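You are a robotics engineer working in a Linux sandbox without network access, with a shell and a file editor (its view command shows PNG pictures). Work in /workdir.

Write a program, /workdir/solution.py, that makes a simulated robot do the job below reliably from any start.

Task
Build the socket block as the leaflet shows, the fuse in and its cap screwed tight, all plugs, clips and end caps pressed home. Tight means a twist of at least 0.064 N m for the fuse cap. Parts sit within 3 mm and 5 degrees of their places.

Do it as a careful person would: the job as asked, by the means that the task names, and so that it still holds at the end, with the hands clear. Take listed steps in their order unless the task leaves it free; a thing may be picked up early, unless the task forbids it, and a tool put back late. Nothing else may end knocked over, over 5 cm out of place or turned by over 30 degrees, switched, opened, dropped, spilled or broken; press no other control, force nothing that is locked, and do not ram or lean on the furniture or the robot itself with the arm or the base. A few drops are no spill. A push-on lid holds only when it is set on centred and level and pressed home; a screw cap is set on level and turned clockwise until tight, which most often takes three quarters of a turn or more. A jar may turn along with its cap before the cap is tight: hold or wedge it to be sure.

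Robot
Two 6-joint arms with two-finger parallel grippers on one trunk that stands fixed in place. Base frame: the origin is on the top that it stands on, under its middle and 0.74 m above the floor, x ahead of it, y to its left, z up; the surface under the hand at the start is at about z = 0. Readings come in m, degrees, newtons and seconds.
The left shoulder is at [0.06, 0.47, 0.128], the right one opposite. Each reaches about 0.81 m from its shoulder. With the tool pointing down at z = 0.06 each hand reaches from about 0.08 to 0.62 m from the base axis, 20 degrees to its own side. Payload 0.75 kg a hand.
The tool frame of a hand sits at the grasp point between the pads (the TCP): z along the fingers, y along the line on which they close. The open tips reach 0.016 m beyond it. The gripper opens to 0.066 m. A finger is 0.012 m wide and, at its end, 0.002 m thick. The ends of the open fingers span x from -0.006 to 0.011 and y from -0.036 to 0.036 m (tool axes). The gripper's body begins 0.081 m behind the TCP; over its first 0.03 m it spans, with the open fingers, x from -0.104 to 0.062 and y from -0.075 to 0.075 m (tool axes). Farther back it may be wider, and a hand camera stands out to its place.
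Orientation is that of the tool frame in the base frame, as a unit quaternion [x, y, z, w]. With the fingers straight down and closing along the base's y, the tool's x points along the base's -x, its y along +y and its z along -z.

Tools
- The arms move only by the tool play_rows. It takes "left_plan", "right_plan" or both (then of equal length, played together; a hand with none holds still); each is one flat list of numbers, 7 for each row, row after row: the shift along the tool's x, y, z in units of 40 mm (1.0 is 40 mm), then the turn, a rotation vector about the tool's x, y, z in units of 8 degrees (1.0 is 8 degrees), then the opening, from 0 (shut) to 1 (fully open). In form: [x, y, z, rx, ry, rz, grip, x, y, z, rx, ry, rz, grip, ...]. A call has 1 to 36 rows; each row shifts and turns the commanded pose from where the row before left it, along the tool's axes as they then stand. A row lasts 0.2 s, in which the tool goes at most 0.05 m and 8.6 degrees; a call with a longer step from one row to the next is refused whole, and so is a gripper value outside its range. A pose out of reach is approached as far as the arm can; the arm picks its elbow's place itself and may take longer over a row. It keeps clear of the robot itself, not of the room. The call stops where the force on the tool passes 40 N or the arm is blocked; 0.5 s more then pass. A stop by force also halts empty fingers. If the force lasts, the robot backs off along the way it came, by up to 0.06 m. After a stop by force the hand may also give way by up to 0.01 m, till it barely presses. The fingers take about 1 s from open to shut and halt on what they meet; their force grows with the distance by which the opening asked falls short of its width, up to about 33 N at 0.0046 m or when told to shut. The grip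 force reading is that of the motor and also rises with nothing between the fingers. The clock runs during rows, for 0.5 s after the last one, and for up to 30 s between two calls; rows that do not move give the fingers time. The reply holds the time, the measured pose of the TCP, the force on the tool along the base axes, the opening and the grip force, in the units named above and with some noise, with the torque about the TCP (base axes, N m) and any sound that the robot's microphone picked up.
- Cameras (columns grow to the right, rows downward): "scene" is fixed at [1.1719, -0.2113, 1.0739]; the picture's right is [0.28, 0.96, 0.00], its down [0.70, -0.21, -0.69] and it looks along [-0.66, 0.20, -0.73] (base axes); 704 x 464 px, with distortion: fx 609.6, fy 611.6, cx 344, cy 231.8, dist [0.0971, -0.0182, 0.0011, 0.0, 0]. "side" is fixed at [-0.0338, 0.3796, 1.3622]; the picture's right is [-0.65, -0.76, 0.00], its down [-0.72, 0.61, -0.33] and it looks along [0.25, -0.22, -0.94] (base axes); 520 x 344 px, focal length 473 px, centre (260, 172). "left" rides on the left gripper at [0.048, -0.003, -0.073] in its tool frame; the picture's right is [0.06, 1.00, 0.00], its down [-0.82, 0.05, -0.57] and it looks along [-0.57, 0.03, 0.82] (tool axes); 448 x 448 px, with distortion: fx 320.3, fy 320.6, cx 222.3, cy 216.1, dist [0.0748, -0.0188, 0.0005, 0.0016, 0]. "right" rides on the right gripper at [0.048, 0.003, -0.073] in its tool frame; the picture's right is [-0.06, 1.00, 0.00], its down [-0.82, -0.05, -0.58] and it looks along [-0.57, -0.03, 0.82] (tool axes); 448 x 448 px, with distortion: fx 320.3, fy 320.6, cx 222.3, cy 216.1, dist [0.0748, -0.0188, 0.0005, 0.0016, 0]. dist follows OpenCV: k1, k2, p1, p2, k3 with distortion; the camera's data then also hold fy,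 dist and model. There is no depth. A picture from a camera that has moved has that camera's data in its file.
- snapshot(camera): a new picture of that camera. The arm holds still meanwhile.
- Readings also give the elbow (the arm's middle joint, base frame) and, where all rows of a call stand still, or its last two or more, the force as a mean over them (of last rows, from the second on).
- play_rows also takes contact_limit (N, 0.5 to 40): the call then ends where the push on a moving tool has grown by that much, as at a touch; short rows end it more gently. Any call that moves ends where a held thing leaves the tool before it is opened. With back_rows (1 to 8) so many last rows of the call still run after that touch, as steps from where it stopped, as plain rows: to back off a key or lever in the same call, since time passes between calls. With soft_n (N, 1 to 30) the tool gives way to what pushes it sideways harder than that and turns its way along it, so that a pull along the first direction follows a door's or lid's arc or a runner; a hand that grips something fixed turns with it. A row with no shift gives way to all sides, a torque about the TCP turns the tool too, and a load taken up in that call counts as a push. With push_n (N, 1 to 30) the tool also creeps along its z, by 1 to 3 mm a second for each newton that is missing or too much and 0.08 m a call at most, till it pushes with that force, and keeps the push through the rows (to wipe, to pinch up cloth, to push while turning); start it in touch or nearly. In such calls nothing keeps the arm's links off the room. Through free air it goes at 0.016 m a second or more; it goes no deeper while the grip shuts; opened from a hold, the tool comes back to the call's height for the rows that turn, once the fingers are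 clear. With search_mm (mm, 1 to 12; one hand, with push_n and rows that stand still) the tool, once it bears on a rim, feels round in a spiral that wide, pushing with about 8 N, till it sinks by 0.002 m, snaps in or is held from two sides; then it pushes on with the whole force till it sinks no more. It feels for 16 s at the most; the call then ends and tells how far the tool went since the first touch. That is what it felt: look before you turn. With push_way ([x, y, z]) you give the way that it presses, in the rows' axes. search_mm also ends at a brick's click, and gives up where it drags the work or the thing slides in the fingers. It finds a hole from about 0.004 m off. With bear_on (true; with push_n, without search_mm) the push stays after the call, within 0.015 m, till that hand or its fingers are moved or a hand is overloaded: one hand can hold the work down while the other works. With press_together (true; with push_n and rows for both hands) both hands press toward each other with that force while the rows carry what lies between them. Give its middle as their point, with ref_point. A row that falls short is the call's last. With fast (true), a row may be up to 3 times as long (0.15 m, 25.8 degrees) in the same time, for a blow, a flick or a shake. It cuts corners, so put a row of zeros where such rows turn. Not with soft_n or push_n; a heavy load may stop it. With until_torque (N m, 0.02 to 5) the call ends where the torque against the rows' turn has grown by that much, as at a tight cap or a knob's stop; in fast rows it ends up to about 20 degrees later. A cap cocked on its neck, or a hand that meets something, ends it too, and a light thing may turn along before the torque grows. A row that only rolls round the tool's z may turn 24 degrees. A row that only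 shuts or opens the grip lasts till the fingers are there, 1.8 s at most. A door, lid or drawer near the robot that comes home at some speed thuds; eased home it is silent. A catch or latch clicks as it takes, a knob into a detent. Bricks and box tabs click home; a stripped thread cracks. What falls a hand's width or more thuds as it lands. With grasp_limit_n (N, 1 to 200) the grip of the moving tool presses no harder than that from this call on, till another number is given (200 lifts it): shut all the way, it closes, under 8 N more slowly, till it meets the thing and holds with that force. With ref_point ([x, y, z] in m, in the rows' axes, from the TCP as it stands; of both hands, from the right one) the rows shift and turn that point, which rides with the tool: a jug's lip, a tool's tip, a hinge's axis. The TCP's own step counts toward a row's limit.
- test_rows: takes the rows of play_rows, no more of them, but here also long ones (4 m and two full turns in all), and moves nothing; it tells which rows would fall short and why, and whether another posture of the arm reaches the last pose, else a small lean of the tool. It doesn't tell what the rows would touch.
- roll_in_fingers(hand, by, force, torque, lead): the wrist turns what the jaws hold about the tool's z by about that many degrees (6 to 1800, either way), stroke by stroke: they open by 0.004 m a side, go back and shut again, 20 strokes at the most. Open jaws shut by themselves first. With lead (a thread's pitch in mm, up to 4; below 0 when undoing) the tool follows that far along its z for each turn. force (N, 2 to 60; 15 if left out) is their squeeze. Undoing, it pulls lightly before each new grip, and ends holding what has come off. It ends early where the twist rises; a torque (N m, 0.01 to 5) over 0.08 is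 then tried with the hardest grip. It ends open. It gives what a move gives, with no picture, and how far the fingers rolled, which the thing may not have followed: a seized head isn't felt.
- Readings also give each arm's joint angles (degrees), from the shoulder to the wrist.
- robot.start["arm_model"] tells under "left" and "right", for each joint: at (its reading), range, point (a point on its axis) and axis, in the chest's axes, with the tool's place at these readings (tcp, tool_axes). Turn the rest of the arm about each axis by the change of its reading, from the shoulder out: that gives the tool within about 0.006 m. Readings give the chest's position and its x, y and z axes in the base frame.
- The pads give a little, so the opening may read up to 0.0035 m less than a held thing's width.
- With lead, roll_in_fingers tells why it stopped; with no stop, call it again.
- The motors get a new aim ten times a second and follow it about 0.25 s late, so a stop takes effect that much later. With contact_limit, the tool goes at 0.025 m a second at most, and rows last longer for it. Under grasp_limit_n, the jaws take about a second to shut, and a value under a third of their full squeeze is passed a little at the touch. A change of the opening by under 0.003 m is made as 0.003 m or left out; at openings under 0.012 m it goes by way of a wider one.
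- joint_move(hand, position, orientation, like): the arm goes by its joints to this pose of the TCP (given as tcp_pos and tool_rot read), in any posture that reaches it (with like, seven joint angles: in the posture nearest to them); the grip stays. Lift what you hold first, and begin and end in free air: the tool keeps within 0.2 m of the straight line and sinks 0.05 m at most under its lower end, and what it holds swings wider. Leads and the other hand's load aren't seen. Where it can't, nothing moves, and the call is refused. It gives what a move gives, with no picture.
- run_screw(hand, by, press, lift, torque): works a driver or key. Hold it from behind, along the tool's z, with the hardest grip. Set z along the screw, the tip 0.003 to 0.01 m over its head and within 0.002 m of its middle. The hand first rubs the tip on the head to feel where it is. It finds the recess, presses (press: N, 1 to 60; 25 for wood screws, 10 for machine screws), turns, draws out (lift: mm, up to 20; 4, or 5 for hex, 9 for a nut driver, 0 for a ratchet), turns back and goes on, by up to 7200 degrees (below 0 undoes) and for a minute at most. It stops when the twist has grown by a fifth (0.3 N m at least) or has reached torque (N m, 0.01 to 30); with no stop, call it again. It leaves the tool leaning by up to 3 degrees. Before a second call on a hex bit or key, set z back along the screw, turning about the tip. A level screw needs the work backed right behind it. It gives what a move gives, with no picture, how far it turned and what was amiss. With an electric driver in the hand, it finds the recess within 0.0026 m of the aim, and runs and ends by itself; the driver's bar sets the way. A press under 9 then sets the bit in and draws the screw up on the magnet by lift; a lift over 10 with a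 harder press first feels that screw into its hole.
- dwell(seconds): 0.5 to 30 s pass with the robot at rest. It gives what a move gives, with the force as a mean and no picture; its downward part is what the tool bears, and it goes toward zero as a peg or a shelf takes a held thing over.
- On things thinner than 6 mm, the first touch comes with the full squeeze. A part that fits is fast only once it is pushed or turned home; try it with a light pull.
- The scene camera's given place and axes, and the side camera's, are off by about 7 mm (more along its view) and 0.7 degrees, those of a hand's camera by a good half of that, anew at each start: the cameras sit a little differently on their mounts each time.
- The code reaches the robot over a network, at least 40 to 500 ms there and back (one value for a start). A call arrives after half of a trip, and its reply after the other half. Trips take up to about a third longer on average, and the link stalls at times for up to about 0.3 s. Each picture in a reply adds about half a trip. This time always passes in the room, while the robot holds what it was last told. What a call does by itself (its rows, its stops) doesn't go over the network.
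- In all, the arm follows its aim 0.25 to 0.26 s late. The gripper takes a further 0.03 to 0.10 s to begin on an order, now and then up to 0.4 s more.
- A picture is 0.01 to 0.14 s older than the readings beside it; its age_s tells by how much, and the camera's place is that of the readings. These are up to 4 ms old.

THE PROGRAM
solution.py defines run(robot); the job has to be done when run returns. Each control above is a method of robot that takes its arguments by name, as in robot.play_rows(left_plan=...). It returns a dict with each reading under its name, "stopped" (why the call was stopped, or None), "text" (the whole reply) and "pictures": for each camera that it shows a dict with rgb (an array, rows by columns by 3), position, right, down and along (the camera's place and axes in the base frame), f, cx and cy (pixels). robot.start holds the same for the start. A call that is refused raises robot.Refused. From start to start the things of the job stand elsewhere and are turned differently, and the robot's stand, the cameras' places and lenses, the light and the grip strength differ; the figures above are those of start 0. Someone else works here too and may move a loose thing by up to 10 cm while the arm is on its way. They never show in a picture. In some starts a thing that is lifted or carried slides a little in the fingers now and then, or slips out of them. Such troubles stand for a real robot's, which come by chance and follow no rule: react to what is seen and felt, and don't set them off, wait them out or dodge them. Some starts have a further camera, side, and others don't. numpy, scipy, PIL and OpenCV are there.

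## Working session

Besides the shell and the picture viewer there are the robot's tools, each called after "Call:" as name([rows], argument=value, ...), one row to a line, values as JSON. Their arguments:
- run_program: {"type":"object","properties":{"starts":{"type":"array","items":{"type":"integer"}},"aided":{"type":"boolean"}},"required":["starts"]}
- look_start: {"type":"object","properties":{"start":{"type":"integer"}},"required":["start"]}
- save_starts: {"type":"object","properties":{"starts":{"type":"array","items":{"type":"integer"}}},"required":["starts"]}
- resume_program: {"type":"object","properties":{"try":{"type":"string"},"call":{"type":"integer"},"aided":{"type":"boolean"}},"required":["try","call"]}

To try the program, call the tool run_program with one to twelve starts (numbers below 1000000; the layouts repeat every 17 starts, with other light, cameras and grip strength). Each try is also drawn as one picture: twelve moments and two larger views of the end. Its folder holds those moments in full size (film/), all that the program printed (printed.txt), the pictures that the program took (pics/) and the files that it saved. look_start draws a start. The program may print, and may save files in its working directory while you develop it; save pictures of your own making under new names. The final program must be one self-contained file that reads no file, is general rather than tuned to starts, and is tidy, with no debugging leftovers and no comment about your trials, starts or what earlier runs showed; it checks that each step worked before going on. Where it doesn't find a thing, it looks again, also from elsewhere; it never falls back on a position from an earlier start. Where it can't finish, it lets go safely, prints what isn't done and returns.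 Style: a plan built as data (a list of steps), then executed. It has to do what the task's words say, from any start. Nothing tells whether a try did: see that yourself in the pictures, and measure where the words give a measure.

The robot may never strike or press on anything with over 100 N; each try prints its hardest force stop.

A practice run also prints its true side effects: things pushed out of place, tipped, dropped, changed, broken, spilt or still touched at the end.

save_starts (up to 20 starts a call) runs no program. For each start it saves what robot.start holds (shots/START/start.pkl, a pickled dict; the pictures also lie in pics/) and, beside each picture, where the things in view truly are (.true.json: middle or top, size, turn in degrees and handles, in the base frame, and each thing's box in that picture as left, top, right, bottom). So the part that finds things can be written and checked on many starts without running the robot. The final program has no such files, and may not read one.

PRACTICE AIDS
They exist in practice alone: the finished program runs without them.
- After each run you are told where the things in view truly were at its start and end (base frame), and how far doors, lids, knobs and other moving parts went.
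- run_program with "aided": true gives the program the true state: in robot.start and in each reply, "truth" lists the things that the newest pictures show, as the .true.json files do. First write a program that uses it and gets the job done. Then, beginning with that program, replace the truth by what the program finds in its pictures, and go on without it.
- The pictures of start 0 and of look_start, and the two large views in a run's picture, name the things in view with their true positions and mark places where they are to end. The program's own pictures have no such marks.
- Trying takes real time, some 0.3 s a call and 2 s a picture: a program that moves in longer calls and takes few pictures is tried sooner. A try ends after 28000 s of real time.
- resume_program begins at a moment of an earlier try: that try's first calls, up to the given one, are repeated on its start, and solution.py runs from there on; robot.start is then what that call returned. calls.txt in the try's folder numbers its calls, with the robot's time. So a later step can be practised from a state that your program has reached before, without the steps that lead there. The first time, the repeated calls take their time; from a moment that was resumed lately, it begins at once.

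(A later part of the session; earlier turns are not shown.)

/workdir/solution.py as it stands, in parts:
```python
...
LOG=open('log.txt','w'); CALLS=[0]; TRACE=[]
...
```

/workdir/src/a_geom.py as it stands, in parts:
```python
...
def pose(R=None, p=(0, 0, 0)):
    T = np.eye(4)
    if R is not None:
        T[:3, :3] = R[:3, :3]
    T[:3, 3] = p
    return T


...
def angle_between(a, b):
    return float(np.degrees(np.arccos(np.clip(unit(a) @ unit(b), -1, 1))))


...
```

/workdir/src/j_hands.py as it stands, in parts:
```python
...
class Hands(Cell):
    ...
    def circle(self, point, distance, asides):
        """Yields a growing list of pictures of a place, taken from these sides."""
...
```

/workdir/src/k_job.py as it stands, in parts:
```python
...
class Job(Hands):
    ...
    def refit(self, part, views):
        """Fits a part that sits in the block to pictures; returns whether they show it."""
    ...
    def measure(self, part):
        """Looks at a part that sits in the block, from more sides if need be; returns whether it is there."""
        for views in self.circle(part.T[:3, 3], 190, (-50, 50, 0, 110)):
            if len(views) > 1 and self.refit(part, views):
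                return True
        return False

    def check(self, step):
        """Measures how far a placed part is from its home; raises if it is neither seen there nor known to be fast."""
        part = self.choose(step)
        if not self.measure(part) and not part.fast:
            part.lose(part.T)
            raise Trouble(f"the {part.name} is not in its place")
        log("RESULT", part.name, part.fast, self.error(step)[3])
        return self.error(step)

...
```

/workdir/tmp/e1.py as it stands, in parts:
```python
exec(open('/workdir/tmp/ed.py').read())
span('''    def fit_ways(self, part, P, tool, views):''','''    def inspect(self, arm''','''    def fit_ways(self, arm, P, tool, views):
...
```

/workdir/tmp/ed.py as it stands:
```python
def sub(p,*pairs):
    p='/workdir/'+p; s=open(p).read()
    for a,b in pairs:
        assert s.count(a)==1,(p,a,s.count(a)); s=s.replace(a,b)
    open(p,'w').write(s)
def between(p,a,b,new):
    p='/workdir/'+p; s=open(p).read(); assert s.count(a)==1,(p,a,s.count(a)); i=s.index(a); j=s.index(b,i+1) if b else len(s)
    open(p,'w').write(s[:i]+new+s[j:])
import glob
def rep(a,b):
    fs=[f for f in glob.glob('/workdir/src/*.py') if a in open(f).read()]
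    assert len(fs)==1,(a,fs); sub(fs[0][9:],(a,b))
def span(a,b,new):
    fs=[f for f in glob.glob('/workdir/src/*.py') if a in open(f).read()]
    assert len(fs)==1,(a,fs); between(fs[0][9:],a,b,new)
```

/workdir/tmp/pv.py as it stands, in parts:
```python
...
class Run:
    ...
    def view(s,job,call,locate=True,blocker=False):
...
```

```bash
cd /workdir; export OMP_NUM_THREADS=1; cat > tmp/e.py <<'EOF'
exec(open('/workdir/tmp/ed.py').read())
span('''        for views in self.circle(part.T[:3, 3], 190, (-50, 50, 0, 110)):''','''    def check(self''','''        point = part.T[:3, 3]
        for views in self.circle(point, 190, (-50, 50, 0, 110, -150)):
            rays = [view.pose[:3, 3] - point for view in views]
            if max(angle_between(a, b) for a in rays for b in rays) > 18 and self.refit(part, views):
                return True
        return False

''')
EOF
python3 tmp/e.py; grep -n "def angle_between" -A3 src/a_geom.py; grep -n "log(\|shots(\|note(way\|save(" src/*.py | wc -l; cat src/a_geom.py | head -40; cat src/g_find.py
```

```text
98:def angle_between(a, b):
99-    return float(np.degrees(np.arccos(np.clip(unit(a) @ unit(b), -1, 1))))
100-
101-
45
"""Builds the socket block of the leaflet with two soft arms and their hand cameras.

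Lengths are in millimetres and angles in degrees unless a name says otherwise. Poses are 4x4 matrices.
The world frame is tied to the wooden board: its origin lies on the table under the middle of the rail, its y
runs along the rail to the left.
"""
import collections
import contextlib
import copy
import functools
import itertools
import re

import cv2
import numpy as np
from scipy.spatial import ConvexHull
from scipy.spatial.transform import Rotation

HANDS = ("left", "right")
EX, EY, EZ = np.eye(3)


# ---------------------------------------------------------------- poses

def rot(axis, degrees):
    return rotv(unit(np.asarray(axis, float)) * degrees)


def rotv(vector):
    """Rotation matrix of a rotation vector in degrees."""
    return cv2.Rodrigues(np.radians(np.asarray(vector, float)))[0]


def logv(R):
    return np.degrees(Rotation.from_matrix(R[:3, :3]).as_rotvec())


def unit(v):
    return v / (np.linalg.norm(v, axis=-1, keepdims=True) + 1e-12)



# ---------------------------------------------------------------- finding parts

# A tint is (log red/green, log blue/green, log brightness) in a picture that is balanced on the board's wood.
# A colour runs through three tints, from shade to glare, with a spread in hue and one in brightness.
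COLOURS = {
    "table": ((-0.1, -0.12, 4.8), (-0.1, -0.11, 5.1), (-0.1, -0.11, 5.25), 0.03, 0.12),
    "board": ((0.24, -0.31, 4.5), (0.23, -0.32, 4.84), (0.22, -0.32, 4.95), 0.03, 0.12),
    "pine": ((0.27, -0.49, 4.12), (0.19, -0.39, 5.08), (0.13, -0.28, 5.3), 0.03, 0.12),
    "metal": ((0.03, -0.05, 4.7), (0, 0, 5.4), (-0.06, 0.09, 5.66), 0.03, 0.12),
    "seam": ((-0.1, -0.11, 4.9), (0.2, -0.3, 4.8), (0.02, -0.04, 5.3), 0.04, 0.25),
    "black": ((0.19, -0.24, 3.56), (0, 0, 4.17), (0.02, -0.02, 4.54), 0.035, 0.2),
    "grey": ((0.07, -0.09, 4.14), (0.02, -0.04, 4.7), (-0.01, 0, 5.12), 0.03, 0.12),
    "white": ((0.08, -0.12, 4.86), (0.01, -0.04, 5.4), (-0.02, 0, 5.55), 0.03, 0.12),
    "cream": ((0.11, -0.24, 4.71), (0.04, -0.14, 5.35), (0.02, -0.1, 5.45), 0.03, 0.2),
    "red": ((1.01, -0.38, 4.04), (0.89, -0.11, 4.8), (0.35, -0.05, 5.11), 0.05, 0.15),
    "blue": ((-0.16, 0.28, 3.99), (-0.42, 0.43, 4.77), (-0.09, 0.18, 5.05), 0.035, 0.17),
    "green": ((-0.38, -0.49, 3.94), (-0.48, -0.36, 4.74), (-0.17, -0.17, 5.1), 0.04, 0.13),
    "yellow": ((0.22, -1.58, 4.69), (0.17, -1.12, 4.96), (0.14, -0.7, 5.16), 0.035, 0.25),
    "orange": ((0.74, -1.17, 3.86), (0.54, -0.65, 4.49), (0.42, -0.43, 4.9), 0.045, 0.3),
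    "purple": ((0.31, 0.18, 4.2), (0.35, 0.52, 4.3), (0.24, 0.47, 4.9), 0.035, 0.16),
    "pink": ((0.56, 0, 4.5), (0.6, 0.13, 4.75), (0.42, 0.16, 5.3), 0.035, 0.14),
    "teal": ((-0.8, -0.08, 4.2), (-0.7, 0, 4.8), (-0.35, -0.01, 5.05), 0.04, 0.16),
}
GROUNDS = ("table", "board", "pine", "metal", "seam")
SEAM, CLUTTER = 4, 5
# The tint that stands in for a pixel that is too bright for the camera.
BURNT = np.array([0.015, -0.07, 5.43])
BINS = np.array([(-1.5, 0.03, 100), (-1.8, 0.03, 90), (2.8, 0.14, 21)])


def tints(rgb):
    rgb = rgb + 8
    return np.log(np.stack([rgb[..., 0] / rgb[..., 1], rgb[..., 2] / rgb[..., 1], rgb.mean(-1)], -1))


@functools.lru_cache(maxsize=None)
def density(colour):
    """How likely each bin is for a colour."""
    grid = np.stack(np.meshgrid(*(lo + step * (np.arange(n) + 0.5) for lo, step, n in BINS), indexing="ij"), -1).reshape(-1, 3)
    shade, plain, glare, hue, brightness = COLOURS[colour]
    sigmas, total = np.array([hue, hue, brightness]), 0
    for mean in [*np.linspace(shade, plain, 5), *np.linspace(plain, glare, 5)]:
        d2 = (((grid - mean) / sigmas) ** 2).sum(1)
        total = total + (1 + d2 / 8) ** -5.5 + 0.015 * (1 + d2 / 48) ** -5.5
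    return (0.1 * total / sigmas.prod()).astype(np.float32)


@functools.lru_cache(maxsize=None)
def evidence_table(colour):
    """From -1 to 1 for each ground and bin: how much a pixel speaks for a part of this colour."""
    own = density(colour)
    rest = 0.15 * np.max([density(c) for c in COLOURS if c != colour and c not in GROUNDS], axis=0) + 1.0
    table, board, pine, metal, seam = (density(ground) for ground in GROUNDS)
    rows = []
    for behind in (table, board + 0.1 * pine, pine + 0.1 * board, metal, seam + 0.3 * (table + board + pine)):
        rows.append((own - 2 * behind - 0.4 * rest) / (own + 2 * behind + rest))
    return np.array(rows + [np.minimum(rows[0], 0.2) * 0.5], np.float32)


def silhouette(view, solid, mask, value):
    """Paints a solid's outline into the mask."""
    points = solid.points
    if norm(solid.hi - solid.lo) > 120:
        points = np.concatenate([np.linspace(a, b, 12) for a, b in itertools.combinations(points, 2)])
    pixels, depth = view.project(points)
    pixels = pixels[depth > 12]
    if len(pixels) > 2:
        cv2.fillConvexPoly(mask, cv2.convexHull(np.round(np.clip(pixels, -2000, 2000) * 4).astype(np.int32)), value, cv2.LINE_8, 2)


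def paint(view, rail, clutter, white):
    """Notes for each pixel what lies behind it on the bare bench, and its balanced colour; returns the balance."""
    ground = np.full((view.height, view.width), CLUTTER, np.uint8)
    for kind, solids in ((0, [TABLE]), (1, BOARD.solids[:1]), (2, BOARD.solids[1:]), (3, [s.at(rail) for s in RAIL.solids]), (CLUTTER, clutter)):
        for solid in solids:
            silhouette(view, solid, ground, kind)
    sample = view.image[::4, ::4][((ground == 1) & (view.free > 0))[::4, ::4]]
    if len(sample):
        ratios = np.log((sample[:, :2] + 8) / (sample[:, 1:] + 8))
        sample = sample[((ratios > 0.03) & (ratios < 0.7)).all(1)]
    if len(sample) > 60:
        wood = np.median(sample, axis=0)
        share = 1.0 if white is None else len(sample) / (len(sample) + 1500)
        white = wood if white is None else wood ** share * white ** (1 - share)
    if white is not None:
        view.balance = np.float32((150, 118, 84) / white)
        burnt = view.image[..., :2].min(-1) > 248
        ground[burnt & ((ground == 0) | (ground == 2)) & (view.balance[1] < 0.86)] = CLUTTER
        tint = np.where(burnt[..., None], BURNT, tints(view.image * view.balance))
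        index = np.clip((tint - BINS[:, 0]) / BINS[:, 1], 0, BINS[:, 2] - 1).astype(int)
        view.bins = np.ravel_multi_index(tuple(np.moveaxis(index, -1, 0)), tuple(BINS[:, 2].astype(int))).astype(np.int32)
    view.ground = np.where((cv2.morphologyEx(ground, cv2.MORPH_GRADIENT, np.ones((3, 3))) > 0) & (ground != CLUTTER), SEAM, ground)
    return white


class Evidence:
    """What a view says of one colour, leaving out what known bodies explain."""

    def __init__(self, view, colour, known=()):
        self.view, self.colour = view, colour
        self.open = view.free.copy()
        for shape, T in (*known, *view.blockers):
            for solid in shape.solids:
                silhouette(view, solid.at(T), self.open, 0)
        self.map = evidence_table(colour)[view.ground, view.bins] * (self.open > 0)

    def outline(self):
        """A copy of the view whose picture is the evidence."""
        view = copy.copy(self.view)
        view.image = cv2.merge([cv2.GaussianBlur(100 * (1 + evidence_table(self.colour)[view.ground, view.bins]), (0, 0), 1.0)] * 3)
        return view

    def seen(self, point, radius):
        """The share of a ball round the point that the picture shows."""
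        ring = point + radius * np.array([(0, 0, 0), (1, 0, 0), (-1, 0, 0), (0, 1, 0), (0, -1, 0)]) @ self.view.pose[:3, :3].T
        pixels, depth = self.view.project(ring)
        return float((self.view.shows(pixels) & (depth > 30)).mean())

    def cover(self, shape, T):
        """The sum of evidence within the body's outline, and the outline's area, in square millimetres."""
        mask = np.zeros(self.map.shape, np.uint8)
        for solid in shape.solids:
            silhouette(self.view, solid.at(T), mask, 1)
        scale = (self.view.project(T[:3, 3])[1] / self.view.f[0]) ** 2
        return scale * float(self.map[mask > 0].sum()), scale * float((mask & self.open).sum())


SEARCH = np.stack(np.meshgrid(np.arange(-280, 330, 4.0), np.arange(-540, 552, 4.0), (8, 18, 30, 46, 75), indexing="ij"), -1)


def likely_spots(kind, evidences, count):
    """Places where several pictures agree on the part's colour, the strongest first."""
    total, weight = np.zeros(SEARCH.shape[:3], np.float32), np.zeros(SEARCH.shape[:3], np.float32)
    radius = 0.5 * np.sort(kind.half)[:2].mean()
    for e in evidences:
        if e.view.spots is None:
            pixels, depth = e.view.project(SEARCH)
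            index = np.flatnonzero(e.view.shows(pixels) & (depth > 50) & (depth < 480))
            e.view.spots = index.astype(np.int32), pixels.reshape(-1, 2)[index].astype(np.float32), float(np.median(np.r_[depth.ravel()[index], 300]))
        index, pixels, depth = e.view.spots
        if len(index):
            blurred = cv2.GaussianBlur(np.dstack([e.map, e.open.astype(np.float32)]), (0, 0), radius * e.view.f[0] / depth)
            values = e.view.sample(pixels, blurred)
            total.ravel()[index] += values[:, 0]
            weight.ravel()[index] += values[:, 1]
    merit = total / (weight + 1.0)
    flat, spots = merit.max(2), []
    for _ in range(count):
        i, j = np.unravel_index(flat.argmax(), flat.shape)
        if flat[i, j] < -0.05 + 0.15 * bool(spots):
            break
        spots.append(SEARCH[i, j, merit[i, j].argmax()])
        cv2.circle(flat, (int(j), int(i)), int((kind.half.max() + 8) / 4), -1, -1)
    return spots


def clearest(evidences, point, radius, count):
    """The pictures that show a place best, from differing sides."""
    rated = [(e.seen(point, radius) ** 2 / norm(e.view.pose[:3, 3] - point), e, unit(e.view.pose[:3, 3] - point)) for e in evidences]
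    rated, chosen = [r for r in rated if r[0] > 0.3 / 600], []
    while rated and len(chosen) < count:
        best = max(rated, key=lambda r: r[0] * min([1] + [0.3 + 2 * norm(r[2] - c[2]) for c in chosen]))
        chosen.append(best)
        rated = [r for r in rated if r is not best]
    return [c[1] for c in chosen]


@functools.lru_cache(maxsize=None)
def box_attitudes():
    """Orientations of a box that differ in outline, and which of them lie flat on a face."""
    ups = [(EX, True), (EY, True), (EZ, True)]
    for k in np.arange(40) + 0.5:
        z, a = k / 40, np.pi * (k * 0.618 % 1)
        ups.append((np.array([np.sqrt(1 - z * z) * np.cos(a), np.sqrt(1 - z * z) * np.sin(a), z]), False))
    for (a, b), tilt in itertools.product(itertools.permutations(np.eye(3), 2), (14, 30)):
        ups.append((np.cos(np.radians(tilt)) * a + np.sin(np.radians(tilt)) * b, False))
    found = [(rot(EZ, yaw) @ axes(up, (0.3, 0.5, 0.8)).T, flat) for up, flat in ups for yaw in (range(0, 180, 10) if flat else range(0, 360, 20))]
    return np.array([f[0] for f in found]), np.array([f[1] for f in found])


def rough_poses(kind, evidences, spot, count):
    """Poses of the part's body near a spot whose outlines best cover its colour in the pictures."""
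    turns, flat = box_attitudes()
    pitch = max(1.2, norm(kind.half) / 11)
    inner, outer = int(norm(kind.half) / pitch) + 1, 9
    cells = pitch * np.array(list(itertools.product(range(-inner, inner + 1), repeat=2)), np.float32)
    offsets = pitch * np.array(list(itertools.product(range(-5, 6), range(-5, 6), range(-5, 6))))
    total = np.zeros((len(turns), len(offsets)), np.float32)
    for e in evidences:
        frame = axes(spot - e.view.pose[:3, 3], EY)
        line = pitch * np.arange(-inner - outer, inner + outer + 1)
        plane = spot + line[:, None, None] * frame[:, 0] + line[None, :, None] * frame[:, 1]
        pixels, depth = e.view.project(plane)
        patch = e.view.sample(pixels, cv2.GaussianBlur(e.map, (0, 0), 0.4 * pitch * e.view.f[0] / depth.mean()))
        windows = np.lib.stride_tricks.sliding_window_view(patch, (2 * inner + 1,) * 2).reshape(-1, len(cells))
        edges = (frame.T @ turns)[:, :2] * kind.half
        normals = np.stack([-edges[:, 1], edges[:, 0]], -1)
        widths = np.abs(normals @ edges).sum(2) + 1e-6
        inside = (np.abs((normals / widths[:, :, None]).astype(np.float32) @ cells.T) <= 1).all(1)
        i, j = np.clip(np.round(offsets @ frame[:, :2] / pitch).astype(int) + outer, 0, 2 * outer).T
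        total += (inside.astype(np.float32) @ windows.T)[:, i * (2 * outer + 1) + j]
    lowest = spot[2] + offsets[:, 2] - (np.abs(turns[:, 2]) @ kind.half)[:, None]
    total = np.where(lowest > -pitch, total * np.where(flat, 1.04, 1.0)[:, None], -np.inf)
    merits, poses = total.max(1), []
    for k in np.argsort(-merits)[:150]:
        boxy = turns[k] * kind.half ** 2 @ turns[k].T
        if all(norm(boxy - other) > 0.12 * norm(kind.half) ** 2 * max(np.ptp(kind.half) / kind.half.max(), 0.1) for other, _ in poses):
            poses.append((boxy, pose(turns[k], spot + offsets[total[k].argmax()])))
        if len(poses) == count:
            break
    return [T for _, T in poses]


LOOSE, FLAT = spread(5, 5, 5, 10, 10, 10), spread(5, 5, 0.1, 0.1, 0.1, 10)
SURE = 10


def mark_contrast(kind, T, view, blockers):
    """How much brighter the bright points of the part's mark are than the dark ones, or 0 where they do not show."""
    points, eye = apply(T, kind.mark.reshape(-1, 3)), view.pose[:3, 3]
    pixels = view.project(points)[0]
    facing = unit(eye - points[0]) @ T[:3, 2] * np.sign(kind.mark[0, 0, 2])
    if facing < 0.3 or not view.shows(pixels).all() or hidden(points, eye, blockers).any():
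        return 0.0
    mark, opposite = view.sample(pixels).reshape(2, -1).mean(1) + 8
    return float(np.clip(np.log(mark / opposite) - 0.15 * kind.is_round, -0.3, 0.3))


class Sighting:
    """A pose of a part, fitted to pictures and rated by them."""

    def __init__(self, kind, T, evidences, blockers, spans=(3, 2), cov=LOOSE):
        self.kind, self.node = kind, Node(T, cov)
        self.traces = fit([(e.view, Node(e.view.pose), kind.shape, self.node) for e in evidences], spans, blockers)
        self.T = self.node.T
        covers = np.array([e.cover(kind.shape, self.T) for e in evidences])
        self.fill = 0.4 if kind.colour == "metal" else covers[:, 0].sum() / max(covers[:, 1].sum(), 1)
        self.edges = self.node.share
        self.quality = self.fill + 2 * self.edges
        self.merit = self.node.support - 0.4 * self.node.expected + 0.04 * covers[:, 0].sum()
        if kind.mark is not None:
            self.merit += 60 * sum(mark_contrast(kind, self.T, e.view, blockers) for e in evidences)


def outlined(kind, T, evidences, blockers):
    """The pose at which the part's body best follows the border of its colour."""
    node = Node(T, LOOSE)
    fit([(e.outline(), Node(e.view.pose), kind.hull, node) for e in evidences], (6, 4, 3), blockers)
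    return node


def nearby(kind, T, evidences, blockers):
    """The best pose for a part that may have shifted by some millimetres from T."""
    starts = [shift(x, y) @ T for x, y in itertools.product((0, -3, 3), repeat=2)]
    return max((Sighting(kind, start, evidences, blockers, (6, 4, 3, 2)) for start in starts), key=lambda s: s.merit).T


def resting(kind, T):
    """The pose at which the part lies flat on the board or the table, if that is near T."""
    k = np.abs(T[2, :3]).argmax()
    up = T[:3, k] * np.sign(T[2, k])
    level = min((0.0, BOARD_TOP), key=lambda z: abs(z + kind.half[k] - T[2, 3]))
    if angle_between(up, EZ) < 12 and abs(level + kind.half[k] - T[2, 3]) < 4:
        return pose(rotv(unit(np.cross(up, EZ)) * angle_between(up, EZ)) @ T[:3, :3], (*T[:2, 3], level + kind.half[k]))
    return None


def refined(kind, T, evidences, blockers, spans=(3, 2)):
    """A sighting near T; one that lies flat is preferred where it explains the pictures as well."""
    free = Sighting(kind, T, evidences, blockers, spans)
    flat = resting(kind, free.T)
    if flat is not None:
        flat = Sighting(kind, flat, evidences, blockers, spans, FLAT)
        if flat.merit > free.merit - 0.03 * free.node.expected:
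            return flat
    return free


def weigh(kind, merits):
    """The best of the ways round that a part may lie, and its lead over each way as counted from it."""
    best, ways = int(np.argmax(merits)), kind.lookalikes
    others = [next((m for m, S in zip(merits, ways) if kind.agree(ways[best] @ R, S)), -np.inf) for R in ways]
    return best, np.minimum(merits[best] - np.array(others), 2 * SURE)


def is_sure(leads):
    return np.min(leads[1:], initial=np.inf) >= SURE


def identify(kind, T, evidences, blockers, leads=0):
    """The likeliest way round that the part lies in this place, given the leads of T over the other ways so far."""
    tries = [Sighting(kind, T @ pose(R), evidences, blockers, (4, 3) if np.abs(np.abs(R) @ kind.half - kind.half).max() > 1 else (3,))
             if not kind.stands or R[2, 2] > 0 or abs(T[2, 2]) < 0.8 else None for R in kind.lookalikes]
    best, leads = weigh(kind, np.array([s.merit if s else -np.inf for s in tries]) - leads)
    found = refined(kind, tries[best].T, evidences, blockers)
    found.leads = leads
    return found


def examine(kind, evidences, spot, blockers):
    """The best sighting of a part near a spot."""
    chosen = clearest(evidences, spot, norm(kind.half), 5)
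    if len(chosen) < 2:
        return None
    nodes = [outlined(kind, T, chosen, blockers) for T in rough_poses(kind, chosen, spot, 4)]
    best = max(nodes, key=lambda n: sum(e.cover(kind.hull, n.T)[0] for e in chosen) * (0.5 + n.share))
    return identify(kind, best.T, chosen, blockers)


def fuse_likeness(views, centres, axis):
    """From 0 to 1: how much the pictures show, at each of the centres, a short pale rod or the top of one that stands."""
    stands = abs(axis[2]) > 0.8
    if stands:
        inner, across = np.tile(16 * axis * np.sign(axis[2]), (4, 1)), np.array([rot(EZ, a) @ EX for a in (0, 45, 90, 135)])
    else:
        inner, across = np.outer((-13, -6, 0, 6, 13, -20.5, 20.5), axis), unit(np.cross(axis, EZ))
    probes = np.stack([inner, inner - 5.7 * across, inner + 5.7 * across], 1)
    total, count = np.zeros(len(centres)), np.full(len(centres), 0.5)
    for view in views:
        seen = np.flatnonzero(view.shows(view.project(centres)[0]))
        if len(seen):
            rgb = view.sample(view.project(centres[seen, None, None] + probes)[0])
            ridge = np.minimum(2.5 * np.linalg.norm(rgb[:, :, :1] - rgb[:, :, 1:], axis=-1).min(-1) / (rgb.mean((2, 3)) + 60), 1)
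            form = 0.7 * ridge.mean(1) ** 2 if stands else ridge[:, :5].mean(1) - 0.7 * ridge[:, 5:].mean(1)
            total[seen] += form * paleness(view, rgb[:, 1:4, 0].mean(1))
            count[seen] += 1
    return total / count


def paleness(view, rgb):
    return np.exp(-0.5 * ((tints(view.balance * rgb)[:, :2] - (0.02, -0.06)) ** 2).sum(1) / 0.09 ** 2)


def fuse_guesses(views, solids):
    """Poses in which the fuse may lie or stand on the solids or the table, the likeliest first."""
    plane = np.stack(np.meshgrid(np.arange(-280, 330, 2.0), np.arange(-540, 552, 2.0), 0), -1).reshape(-1, 3)
    places = np.concatenate([level[np.abs(clearance(level, solids, 7) - 3.5) < 1.8] for level in (plane + z * EZ for z in np.arange(3, 70, 2.5))])
    guesses = []
    for rise, top, count, ways in ((0, 0, 8, [rot(EZ, a) @ EX for a in range(0, 180, 15)]), (13, 29, 40, [EZ])):
        pixels = (view.project(places + top * EZ)[0] for view in views)
        votes = sum(view.shows(p) * np.sign(paleness(view, view.sample(p)) - 0.2) for view, p in zip(views, pixels))
        centres = places[votes > 1] + rise * EZ
        for axis in ways:
            merits = fuse_likeness(views, centres, axis)
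            guesses += [(merits[k], pose(axes(axis, (1, 1, 1)), centres[k])) for k in np.argsort(-merits)[:count]]
    return [T for _, T in sorted(guesses, key=lambda guess: -guess[0])]


def search_fuse(kind, views, known):
    """The best sighting of the fuse, which is too thin to be found by its colour, or None."""
    blockers = [*known, (BOARD, np.eye(4)), (RAIL, np.eye(4))]
    solids, evidences = [solid.at(T) for shape, T in blockers for solid in shape.solids], [Evidence(view, kind.colour) for view in views]
    labels = [apply(T, np.array([0, y, 22])) for shape, T in known for y in (-17, 17)]
    found = []

    def possible(T, taken):
        core = apply(T, np.outer(np.linspace(-13, 13, 7), EZ))
        return clearance(core, solids).min() > 0.5 and all(norm(T[:3, 3] - place) > 6 for place in labels + taken)

    def sighted(T, blockers, spans):
        chosen = clearest(evidences, T[:3, 3], 16, 5)
        if len(chosen) > 1:
            sighting = Sighting(kind, T, chosen, blockers, spans)
            sighting.quality = 2 * sighting.edges + fuse_likeness(views, sighting.T[None, :3, 3], sighting.T[:3, 2])[0] - 0.5
            yield sighting

    for T in fuse_guesses(views, solids):
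        if len(found) < 14 and possible(T, [s.T[:3, 3] for s in found if s.quality < 1.1]):
            found += [s for s in sighted(T, (), (4, 3, 2)) if possible(s.T, [])]
    for T in [FUSE_STORED] + [T @ FUSE_SEATED for shape, T in known if shape is KINDS["switch module"].shape]:
        found += [s for s in sighted(T, blockers, (3, 2)) if norm(gap(T, s.T)[:2]) < 2]
    return max(found, key=lambda s: s.quality, default=None)


def search(kind, views, known):
    """The best sighting of a part that is none of the known bodies, or None."""
    if kind is KINDS["fuse"]:
        return search_fuse(kind, views, known)
    evidences = [Evidence(view, kind.colour, known) for view in views]
    best = None
    for spot in likely_spots(kind, evidences, 4):
        found = examine(kind, evidences, spot, [*known, (BOARD, np.eye(4))])
        if found and (best is None or found.quality > best.quality):
            best = found
        if best and best.quality > 2.1:
            break
    return best
```

```bash
cd /workdir; export OMP_NUM_THREADS=1; cat > tmp/final.py <<'EOF'
"""strip development lines from src -> tmp/final_solution.py (and solution.py with --install); report unused names"""
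import ast,glob,sys,re,builtins
s=''.join(open(f).read() for f in sorted(glob.glob('/workdir/src/*.py')))
tree=ast.parse(s); drop=set()
def dev(n): return isinstance(n,ast.Expr) and isinstance(n.value,ast.Call) and isinstance(n.value.func,ast.Name) and n.value.func.id in('log','shots','note')
for n in ast.walk(tree):
    for field in ('body','orelse','finalbody'):
        b=getattr(n,field,None)
        if isinstance(b,list) and b:
            if all(dev(x) for x in b): print('ONLY LOG in block at',b[0].lineno)
            for x in b:
                if dev(x): drop|=set(range(x.lineno,x.end_lineno+1))
out=''.join(l for i,l in enumerate(s.splitlines(True),1) if i not in drop)
tree=ast.parse(out); compile(out,'solution.py','exec')
# unused locals / args
for f in ast.walk(tree):
    if isinstance(f,(ast.FunctionDef,)):
        loads={n.id for n in ast.walk(f) if isinstance(n,ast.Name) and isinstance(n.ctx,ast.Load)}
        aug={n.target.id for n in ast.walk(f) if isinstance(n,ast.AugAssign) and isinstance(n.target,ast.Name)}
        stores={n.id for n in ast.walk(f) if isinstance(n,ast.Name) and isinstance(n.ctx,ast.Store)}|{a.arg for a in f.args.args}
        un=stores-loads-aug-{'_','self'}
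        if un: print('unused in',f.name,un)
# unused globals, attributes; undefined names
loads={n.id for n in ast.walk(tree) if isinstance(n,ast.Name) and isinstance(n.ctx,ast.Load)}
attrs={n.attr for n in ast.walk(tree) if isinstance(n,ast.Attribute) and isinstance(n.ctx,ast.Load)}
strs={n.value for n in ast.walk(tree) if isinstance(n,ast.Constant) and isinstance(n.value,str)}
top=set()
for n in tree.body:
    if isinstance(n,(ast.FunctionDef,ast.ClassDef)): top.add(n.name)
    elif isinstance(n,ast.Assign): top|={x.id for t in n.targets for x in ast.walk(t) if isinstance(x,ast.Name)}
    elif isinstance(n,(ast.Import,ast.ImportFrom)): top|={a.asname or a.name for a in n.names}
print('unused globals',top-loads-{'run'})
meths={m.name for c in tree.body if isinstance(c,ast.ClassDef) for m in c.body if isinstance(m,ast.FunctionDef)}
print('unused methods',{m for m in meths-attrs-strs if not m.startswith('__')})
print('unread attributes',{n.attr for n in ast.walk(tree) if isinstance(n,ast.Attribute) and isinstance(n.ctx,ast.Store)}-attrs)
allstores={n.id for n in ast.walk(tree) if isinstance(n,ast.Name) and isinstance(n.ctx,ast.Store)}|{a.arg for a in ast.walk(tree) if isinstance(a,ast.arg)}|{n.name for n in ast.walk(tree) if isinstance(n,(ast.FunctionDef,ast.ExceptHandler)) and n.name}
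print('undefined',loads-top-allstores-set(dir(builtins)))
# parameters whose default is never overridden are not checked
L=out.splitlines(); print(len(L),'lines; longest',max(map(len,L)),'; over 140:',sum(len(l)>140 for l in L))
open('/workdir/tmp/final_solution.py','w').write(out)
if '--install' in sys.argv: open('/workdir/solution.py','w').write(out)
EOF
python3 tmp/final.py
```

```text
unused in box {'k'}
unused in fetch {'cost'}
unused in regrasp {'before'}
unused globals {'between'}
unused methods set()
unread attributes {'traces'}
undefined set()
2857 lines; longest 172 ; over 140: 12
```

```bash
cd /workdir; grep -n "def between" -B2 -A6 src/*.py; grep -n "def box" -A32 src/b_shape.py; awk 'length>140 {print FILENAME": "FNR": "length}' tmp/final_solution.py; cat src/a_geom.py | sed -n '40,184p'
```

```text
src/a_geom.py-113-
src/a_geom.py-114-
src/a_geom.py:115:def between(A, B, share):
src/a_geom.py-116-    return moved(A, share * gap(B, A))
src/a_geom.py-117-
src/a_geom.py-118-
src/a_geom.py-119-class Chain:
src/a_geom.py-120-    """Kinematics of one arm: waist, shoulder, elbow, forearm roll, wrist pitch and wrist roll.
src/a_geom.py-121-
75:    def box(self, lo, hi, radius=0.0, weight=1.0, foot=1.0):
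76-        """A box; foot weighs the edges of its lowest face."""
77-        self.block(lo, hi, 0.3 + 0.43 * radius)
78-        ends = np.array([np.add(lo, radius), np.subtract(hi, radius)], float)
79-        for k, i, j in ((0, 1, 2), (1, 0, 2), (2, 0, 1)):
80-            for si, sj in itertools.product((0, 1), repeat=2):
81-                a, b = ends.copy()
82-                a[i] = b[i] = ends[si, i]
83-                a[j] = b[j] = ends[sj, j]
84-                w = weight * (foot if j == 2 and sj == 0 else 1.0)
85-                if w > 0:
86-                    self.edge(a, b, np.eye(3)[i] * (2 * si - 1), np.eye(3)[j] * (2 * sj - 1), radius, w)
87-        return self
88-
89-    def rect(self, x0, x1, y0, y1, z, weight=1.0):
90-        corners = [(x0, y0, z), (x1, y0, z), (x1, y1, z), (x0, y1, z)]
91-        for a, b in zip(corners, corners[1:] + corners[:1]):
92-            self.edge(a, b, EZ, weight=weight)
93-        return self
94-
95-    def circle(self, x, y, z, radius, face=EZ, rim=False, weight=1.0):
96-        n = max(12, self.count(2 * np.pi * radius))
97-        for a in np.arange(n) * 2 * np.pi / n:
98-            out = np.array([np.cos(a), np.sin(a), 0])
99-            self.rows.append(np.r_[(x, y, z) + radius * out, np.cross(EZ, out), face, out if rim else face,
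100-                                   0, weight, 2 * np.pi * radius / n])
101-        return self
102-
103-    def band(self, z, radius):
104-        """A line round a rod."""
105-        return self.circle(0, 0, z, radius, np.zeros(3), True)
106-
107-    def rod(self, x, y, z0, z1, radius, weight=1.0, ends=(1.0, 1.0)):
tmp/final_solution.py: 1195: 145
tmp/final_solution.py: 1260: 150
tmp/final_solution.py: 1298: 146
tmp/final_solution.py: 1458: 146
tmp/final_solution.py: 1729: 149
tmp/final_solution.py: 1777: 144
tmp/final_solution.py: 1779: 141
tmp/final_solution.py: 1933: 147
tmp/final_solution.py: 2107: 147
tmp/final_solution.py: 2253: 172
tmp/final_solution.py: 2355: 143
tmp/final_solution.py: 2399: 142


def norm(v):
    return float(np.linalg.norm(v))


def pose(R=None, p=(0, 0, 0)):
    T = np.eye(4)
    if R is not None:
        T[:3, :3] = R[:3, :3]
    T[:3, 3] = p
    return T


def shift(x=0.0, y=0.0, z=0.0):
    return pose(None, (x, y, z))


def turn(axis, degrees):
    return pose(rot(axis, degrees))


def inv(T):
    return np.linalg.inv(T)


def apply(T, points):
    """The points carried by a pose, or by each of a stack of poses."""
    offset = T[:3, 3] if T.ndim == 2 else T[..., None, :3, 3]
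    return np.asarray(points, float) @ np.swapaxes(T[..., :3, :3], -1, -2) + offset


def moved(T, step):
    """T shifted by step[:3] and turned about its own origin by step[3:], both in the outer frame's axes."""
    R = rotv(step[3:]) @ T[:3, :3] if len(step) > 3 else T
    return pose(R, T[:3, 3] + step[:3])


def gap(A, B):
    """The step that moves B onto A."""
    return np.r_[A[:3, 3] - B[:3, 3], logv(A[:3, :3] @ B[:3, :3].T)]


def axes(z, y):
    """The rotation with this z axis whose y axis is nearest to y."""
    z = unit(np.asarray(z, float))
    x = unit(np.cross(y, z))
    return np.c_[x, np.cross(z, x), z]


def wrap(degrees, period=360.0):
    return (degrees + period / 2) % period - period / 2


def heading(v):
    return float(np.degrees(np.arctan2(v[1], v[0])))


def angle_between(a, b):
    return float(np.degrees(np.arccos(np.clip(unit(a) @ unit(b), -1, 1))))


DOWN = axes(-EZ, EY)


def spins(axis, degrees):
    """Rotation matrices about one coordinate axis, for an array of angles."""
    c, s = np.cos(np.radians(degrees)), np.sin(np.radians(degrees))
    i, j = (axis + 1) % 3, (axis + 2) % 3
    R = np.zeros(np.shape(degrees) + (3, 3))
    R[..., axis, axis] = 1
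    R[..., i, i], R[..., i, j], R[..., j, i], R[..., j, j] = c, -s, s, c
    return R


def between(A, B, share):
    return moved(A, share * gap(B, A))


class Chain:
    """Kinematics of one arm: waist, shoulder, elbow, forearm roll, wrist pitch and wrist roll.

    Poses are in the base frame; all methods take stacks of poses or of joint angles as well.
    """
    AXES = (2, 1, 1, 0, 1, 0)
    TOOL = np.array([[0, 0, 1], [0, 1, 0], [-1, 0, 0]], float)

    def __init__(self, model, chest):
        used = [0, 1, 3, 4, 5, 6]
        points = apply(chest, 1000 * np.array(model["point"], float)[used])
        tool = chest @ pose(np.array(model["tool_axes"], float).T, 1000 * np.array(model["tcp"], float))
        self.shoulder = points[1]
        self.links = (0, norm(points[2] - points[1]), norm(points[4] - points[2]), 0, 0, norm(tool[:3, 3] - points[4]))
        rest = self.inverse(tool)
        signs = np.sign((self.forward(rest)[2] * (np.array(model["axis"], float)[used] @ chest[:3, :3].T)).sum(1))
        travel = (np.array(model["range"], float) - np.array(model["at"], float)[:, None])[used]
        self.limits = np.sort(rest[:, None] + signs[:, None] * travel, axis=1)

    def forward(self, q):
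        """The tool's pose, and the joints' points and axes."""
        R, p = np.eye(3), np.broadcast_to(self.shoulder, q.shape[:-1] + (3,))
        points, directions = [], []
        for j, (axis, length) in enumerate(zip(self.AXES, self.links)):
            R = R @ spins(axis, q[..., j])
            points.append(p)
            directions.append(R[..., axis])
            p = p + length * R[..., 0]
        T = np.zeros(q.shape[:-1] + (4, 4))
        T[..., :3, :3], T[..., :3, 3], T[..., 3, 3] = R @ self.TOOL, p, 1
        return T, np.stack(points, -2), np.stack(directions, -2)

    def inverse(self, T):
        """Joint angles with the elbow up; NaN where the pose is out of reach."""
        upper, fore = self.links[1:3]
        w = T[..., :3, 3] - self.links[5] * T[..., :3, 2] - self.shoulder
        d = np.linalg.norm(w, axis=-1)
        cosine = (d * d - upper * upper - fore * fore) / (2 * upper * fore)
        bend = np.arccos(np.where(np.abs(cosine) < 1, cosine, np.nan))
        lift = np.arcsin(w[..., 2] / d) + np.arctan2(fore * np.sin(bend), upper + fore * np.cos(bend))
        waist, lift, bend = np.degrees([np.arctan2(w[..., 1], w[..., 0]), lift, bend])
        R = np.swapaxes(spins(2, waist) @ spins(1, bend - lift), -1, -2) @ T[..., :3, :3] @ self.TOOL.T
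        wrist = np.degrees([np.arctan2(R[..., 1, 0], -R[..., 2, 0]), np.arccos(np.clip(R[..., 0, 0], -1, 1)),
                            np.arctan2(R[..., 0, 1], R[..., 0, 2])])
        return np.stack([waist, -lift, bend, *wrist], -1)

    def allows(self, q):
        """Whether the gripper's body stays out of the room round the shoulder, which the robot does not let it into."""
        ends = apply(self.forward(q)[0], list(itertools.product((-104, 0, 62), (-75, 0, 75), (-95,)))) - self.shoulder
        return ((np.hypot(ends[..., 0], ends[..., 1]) > 92) | (ends[..., 2] > 110)).all(-1)

    def jacobian(self, q):
        """The tool's step per degree of each joint."""
        T, points, directions = self.forward(q)
        return np.r_[np.radians(np.cross(directions, T[:3, 3] - points)).T, directions.T]

    def loads(self, q):
        """The torque of the arm's own weight on each joint, roughly, in N m."""
        T, points, directions = self.forward(q)
        masses = ((2, 0.8, (points[..., 1, :] + points[..., 2, :]) / 2), (3, 0.7, (points[..., 2, :] + points[..., 4, :]) / 2),
                  (5, 0.9, T[..., :3, 3] - 130 * T[..., :3, 2]))
        out = np.zeros(q.shape)
        for joints, mass, centre in masses:
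            lever = (centre[..., None, :] - points[..., :joints, :]) / 1000
            out[..., :joints] += mass * 9.81 * (np.cross(lever, -EZ) * directions[..., :joints, :]).sum(-1)
        return out
```

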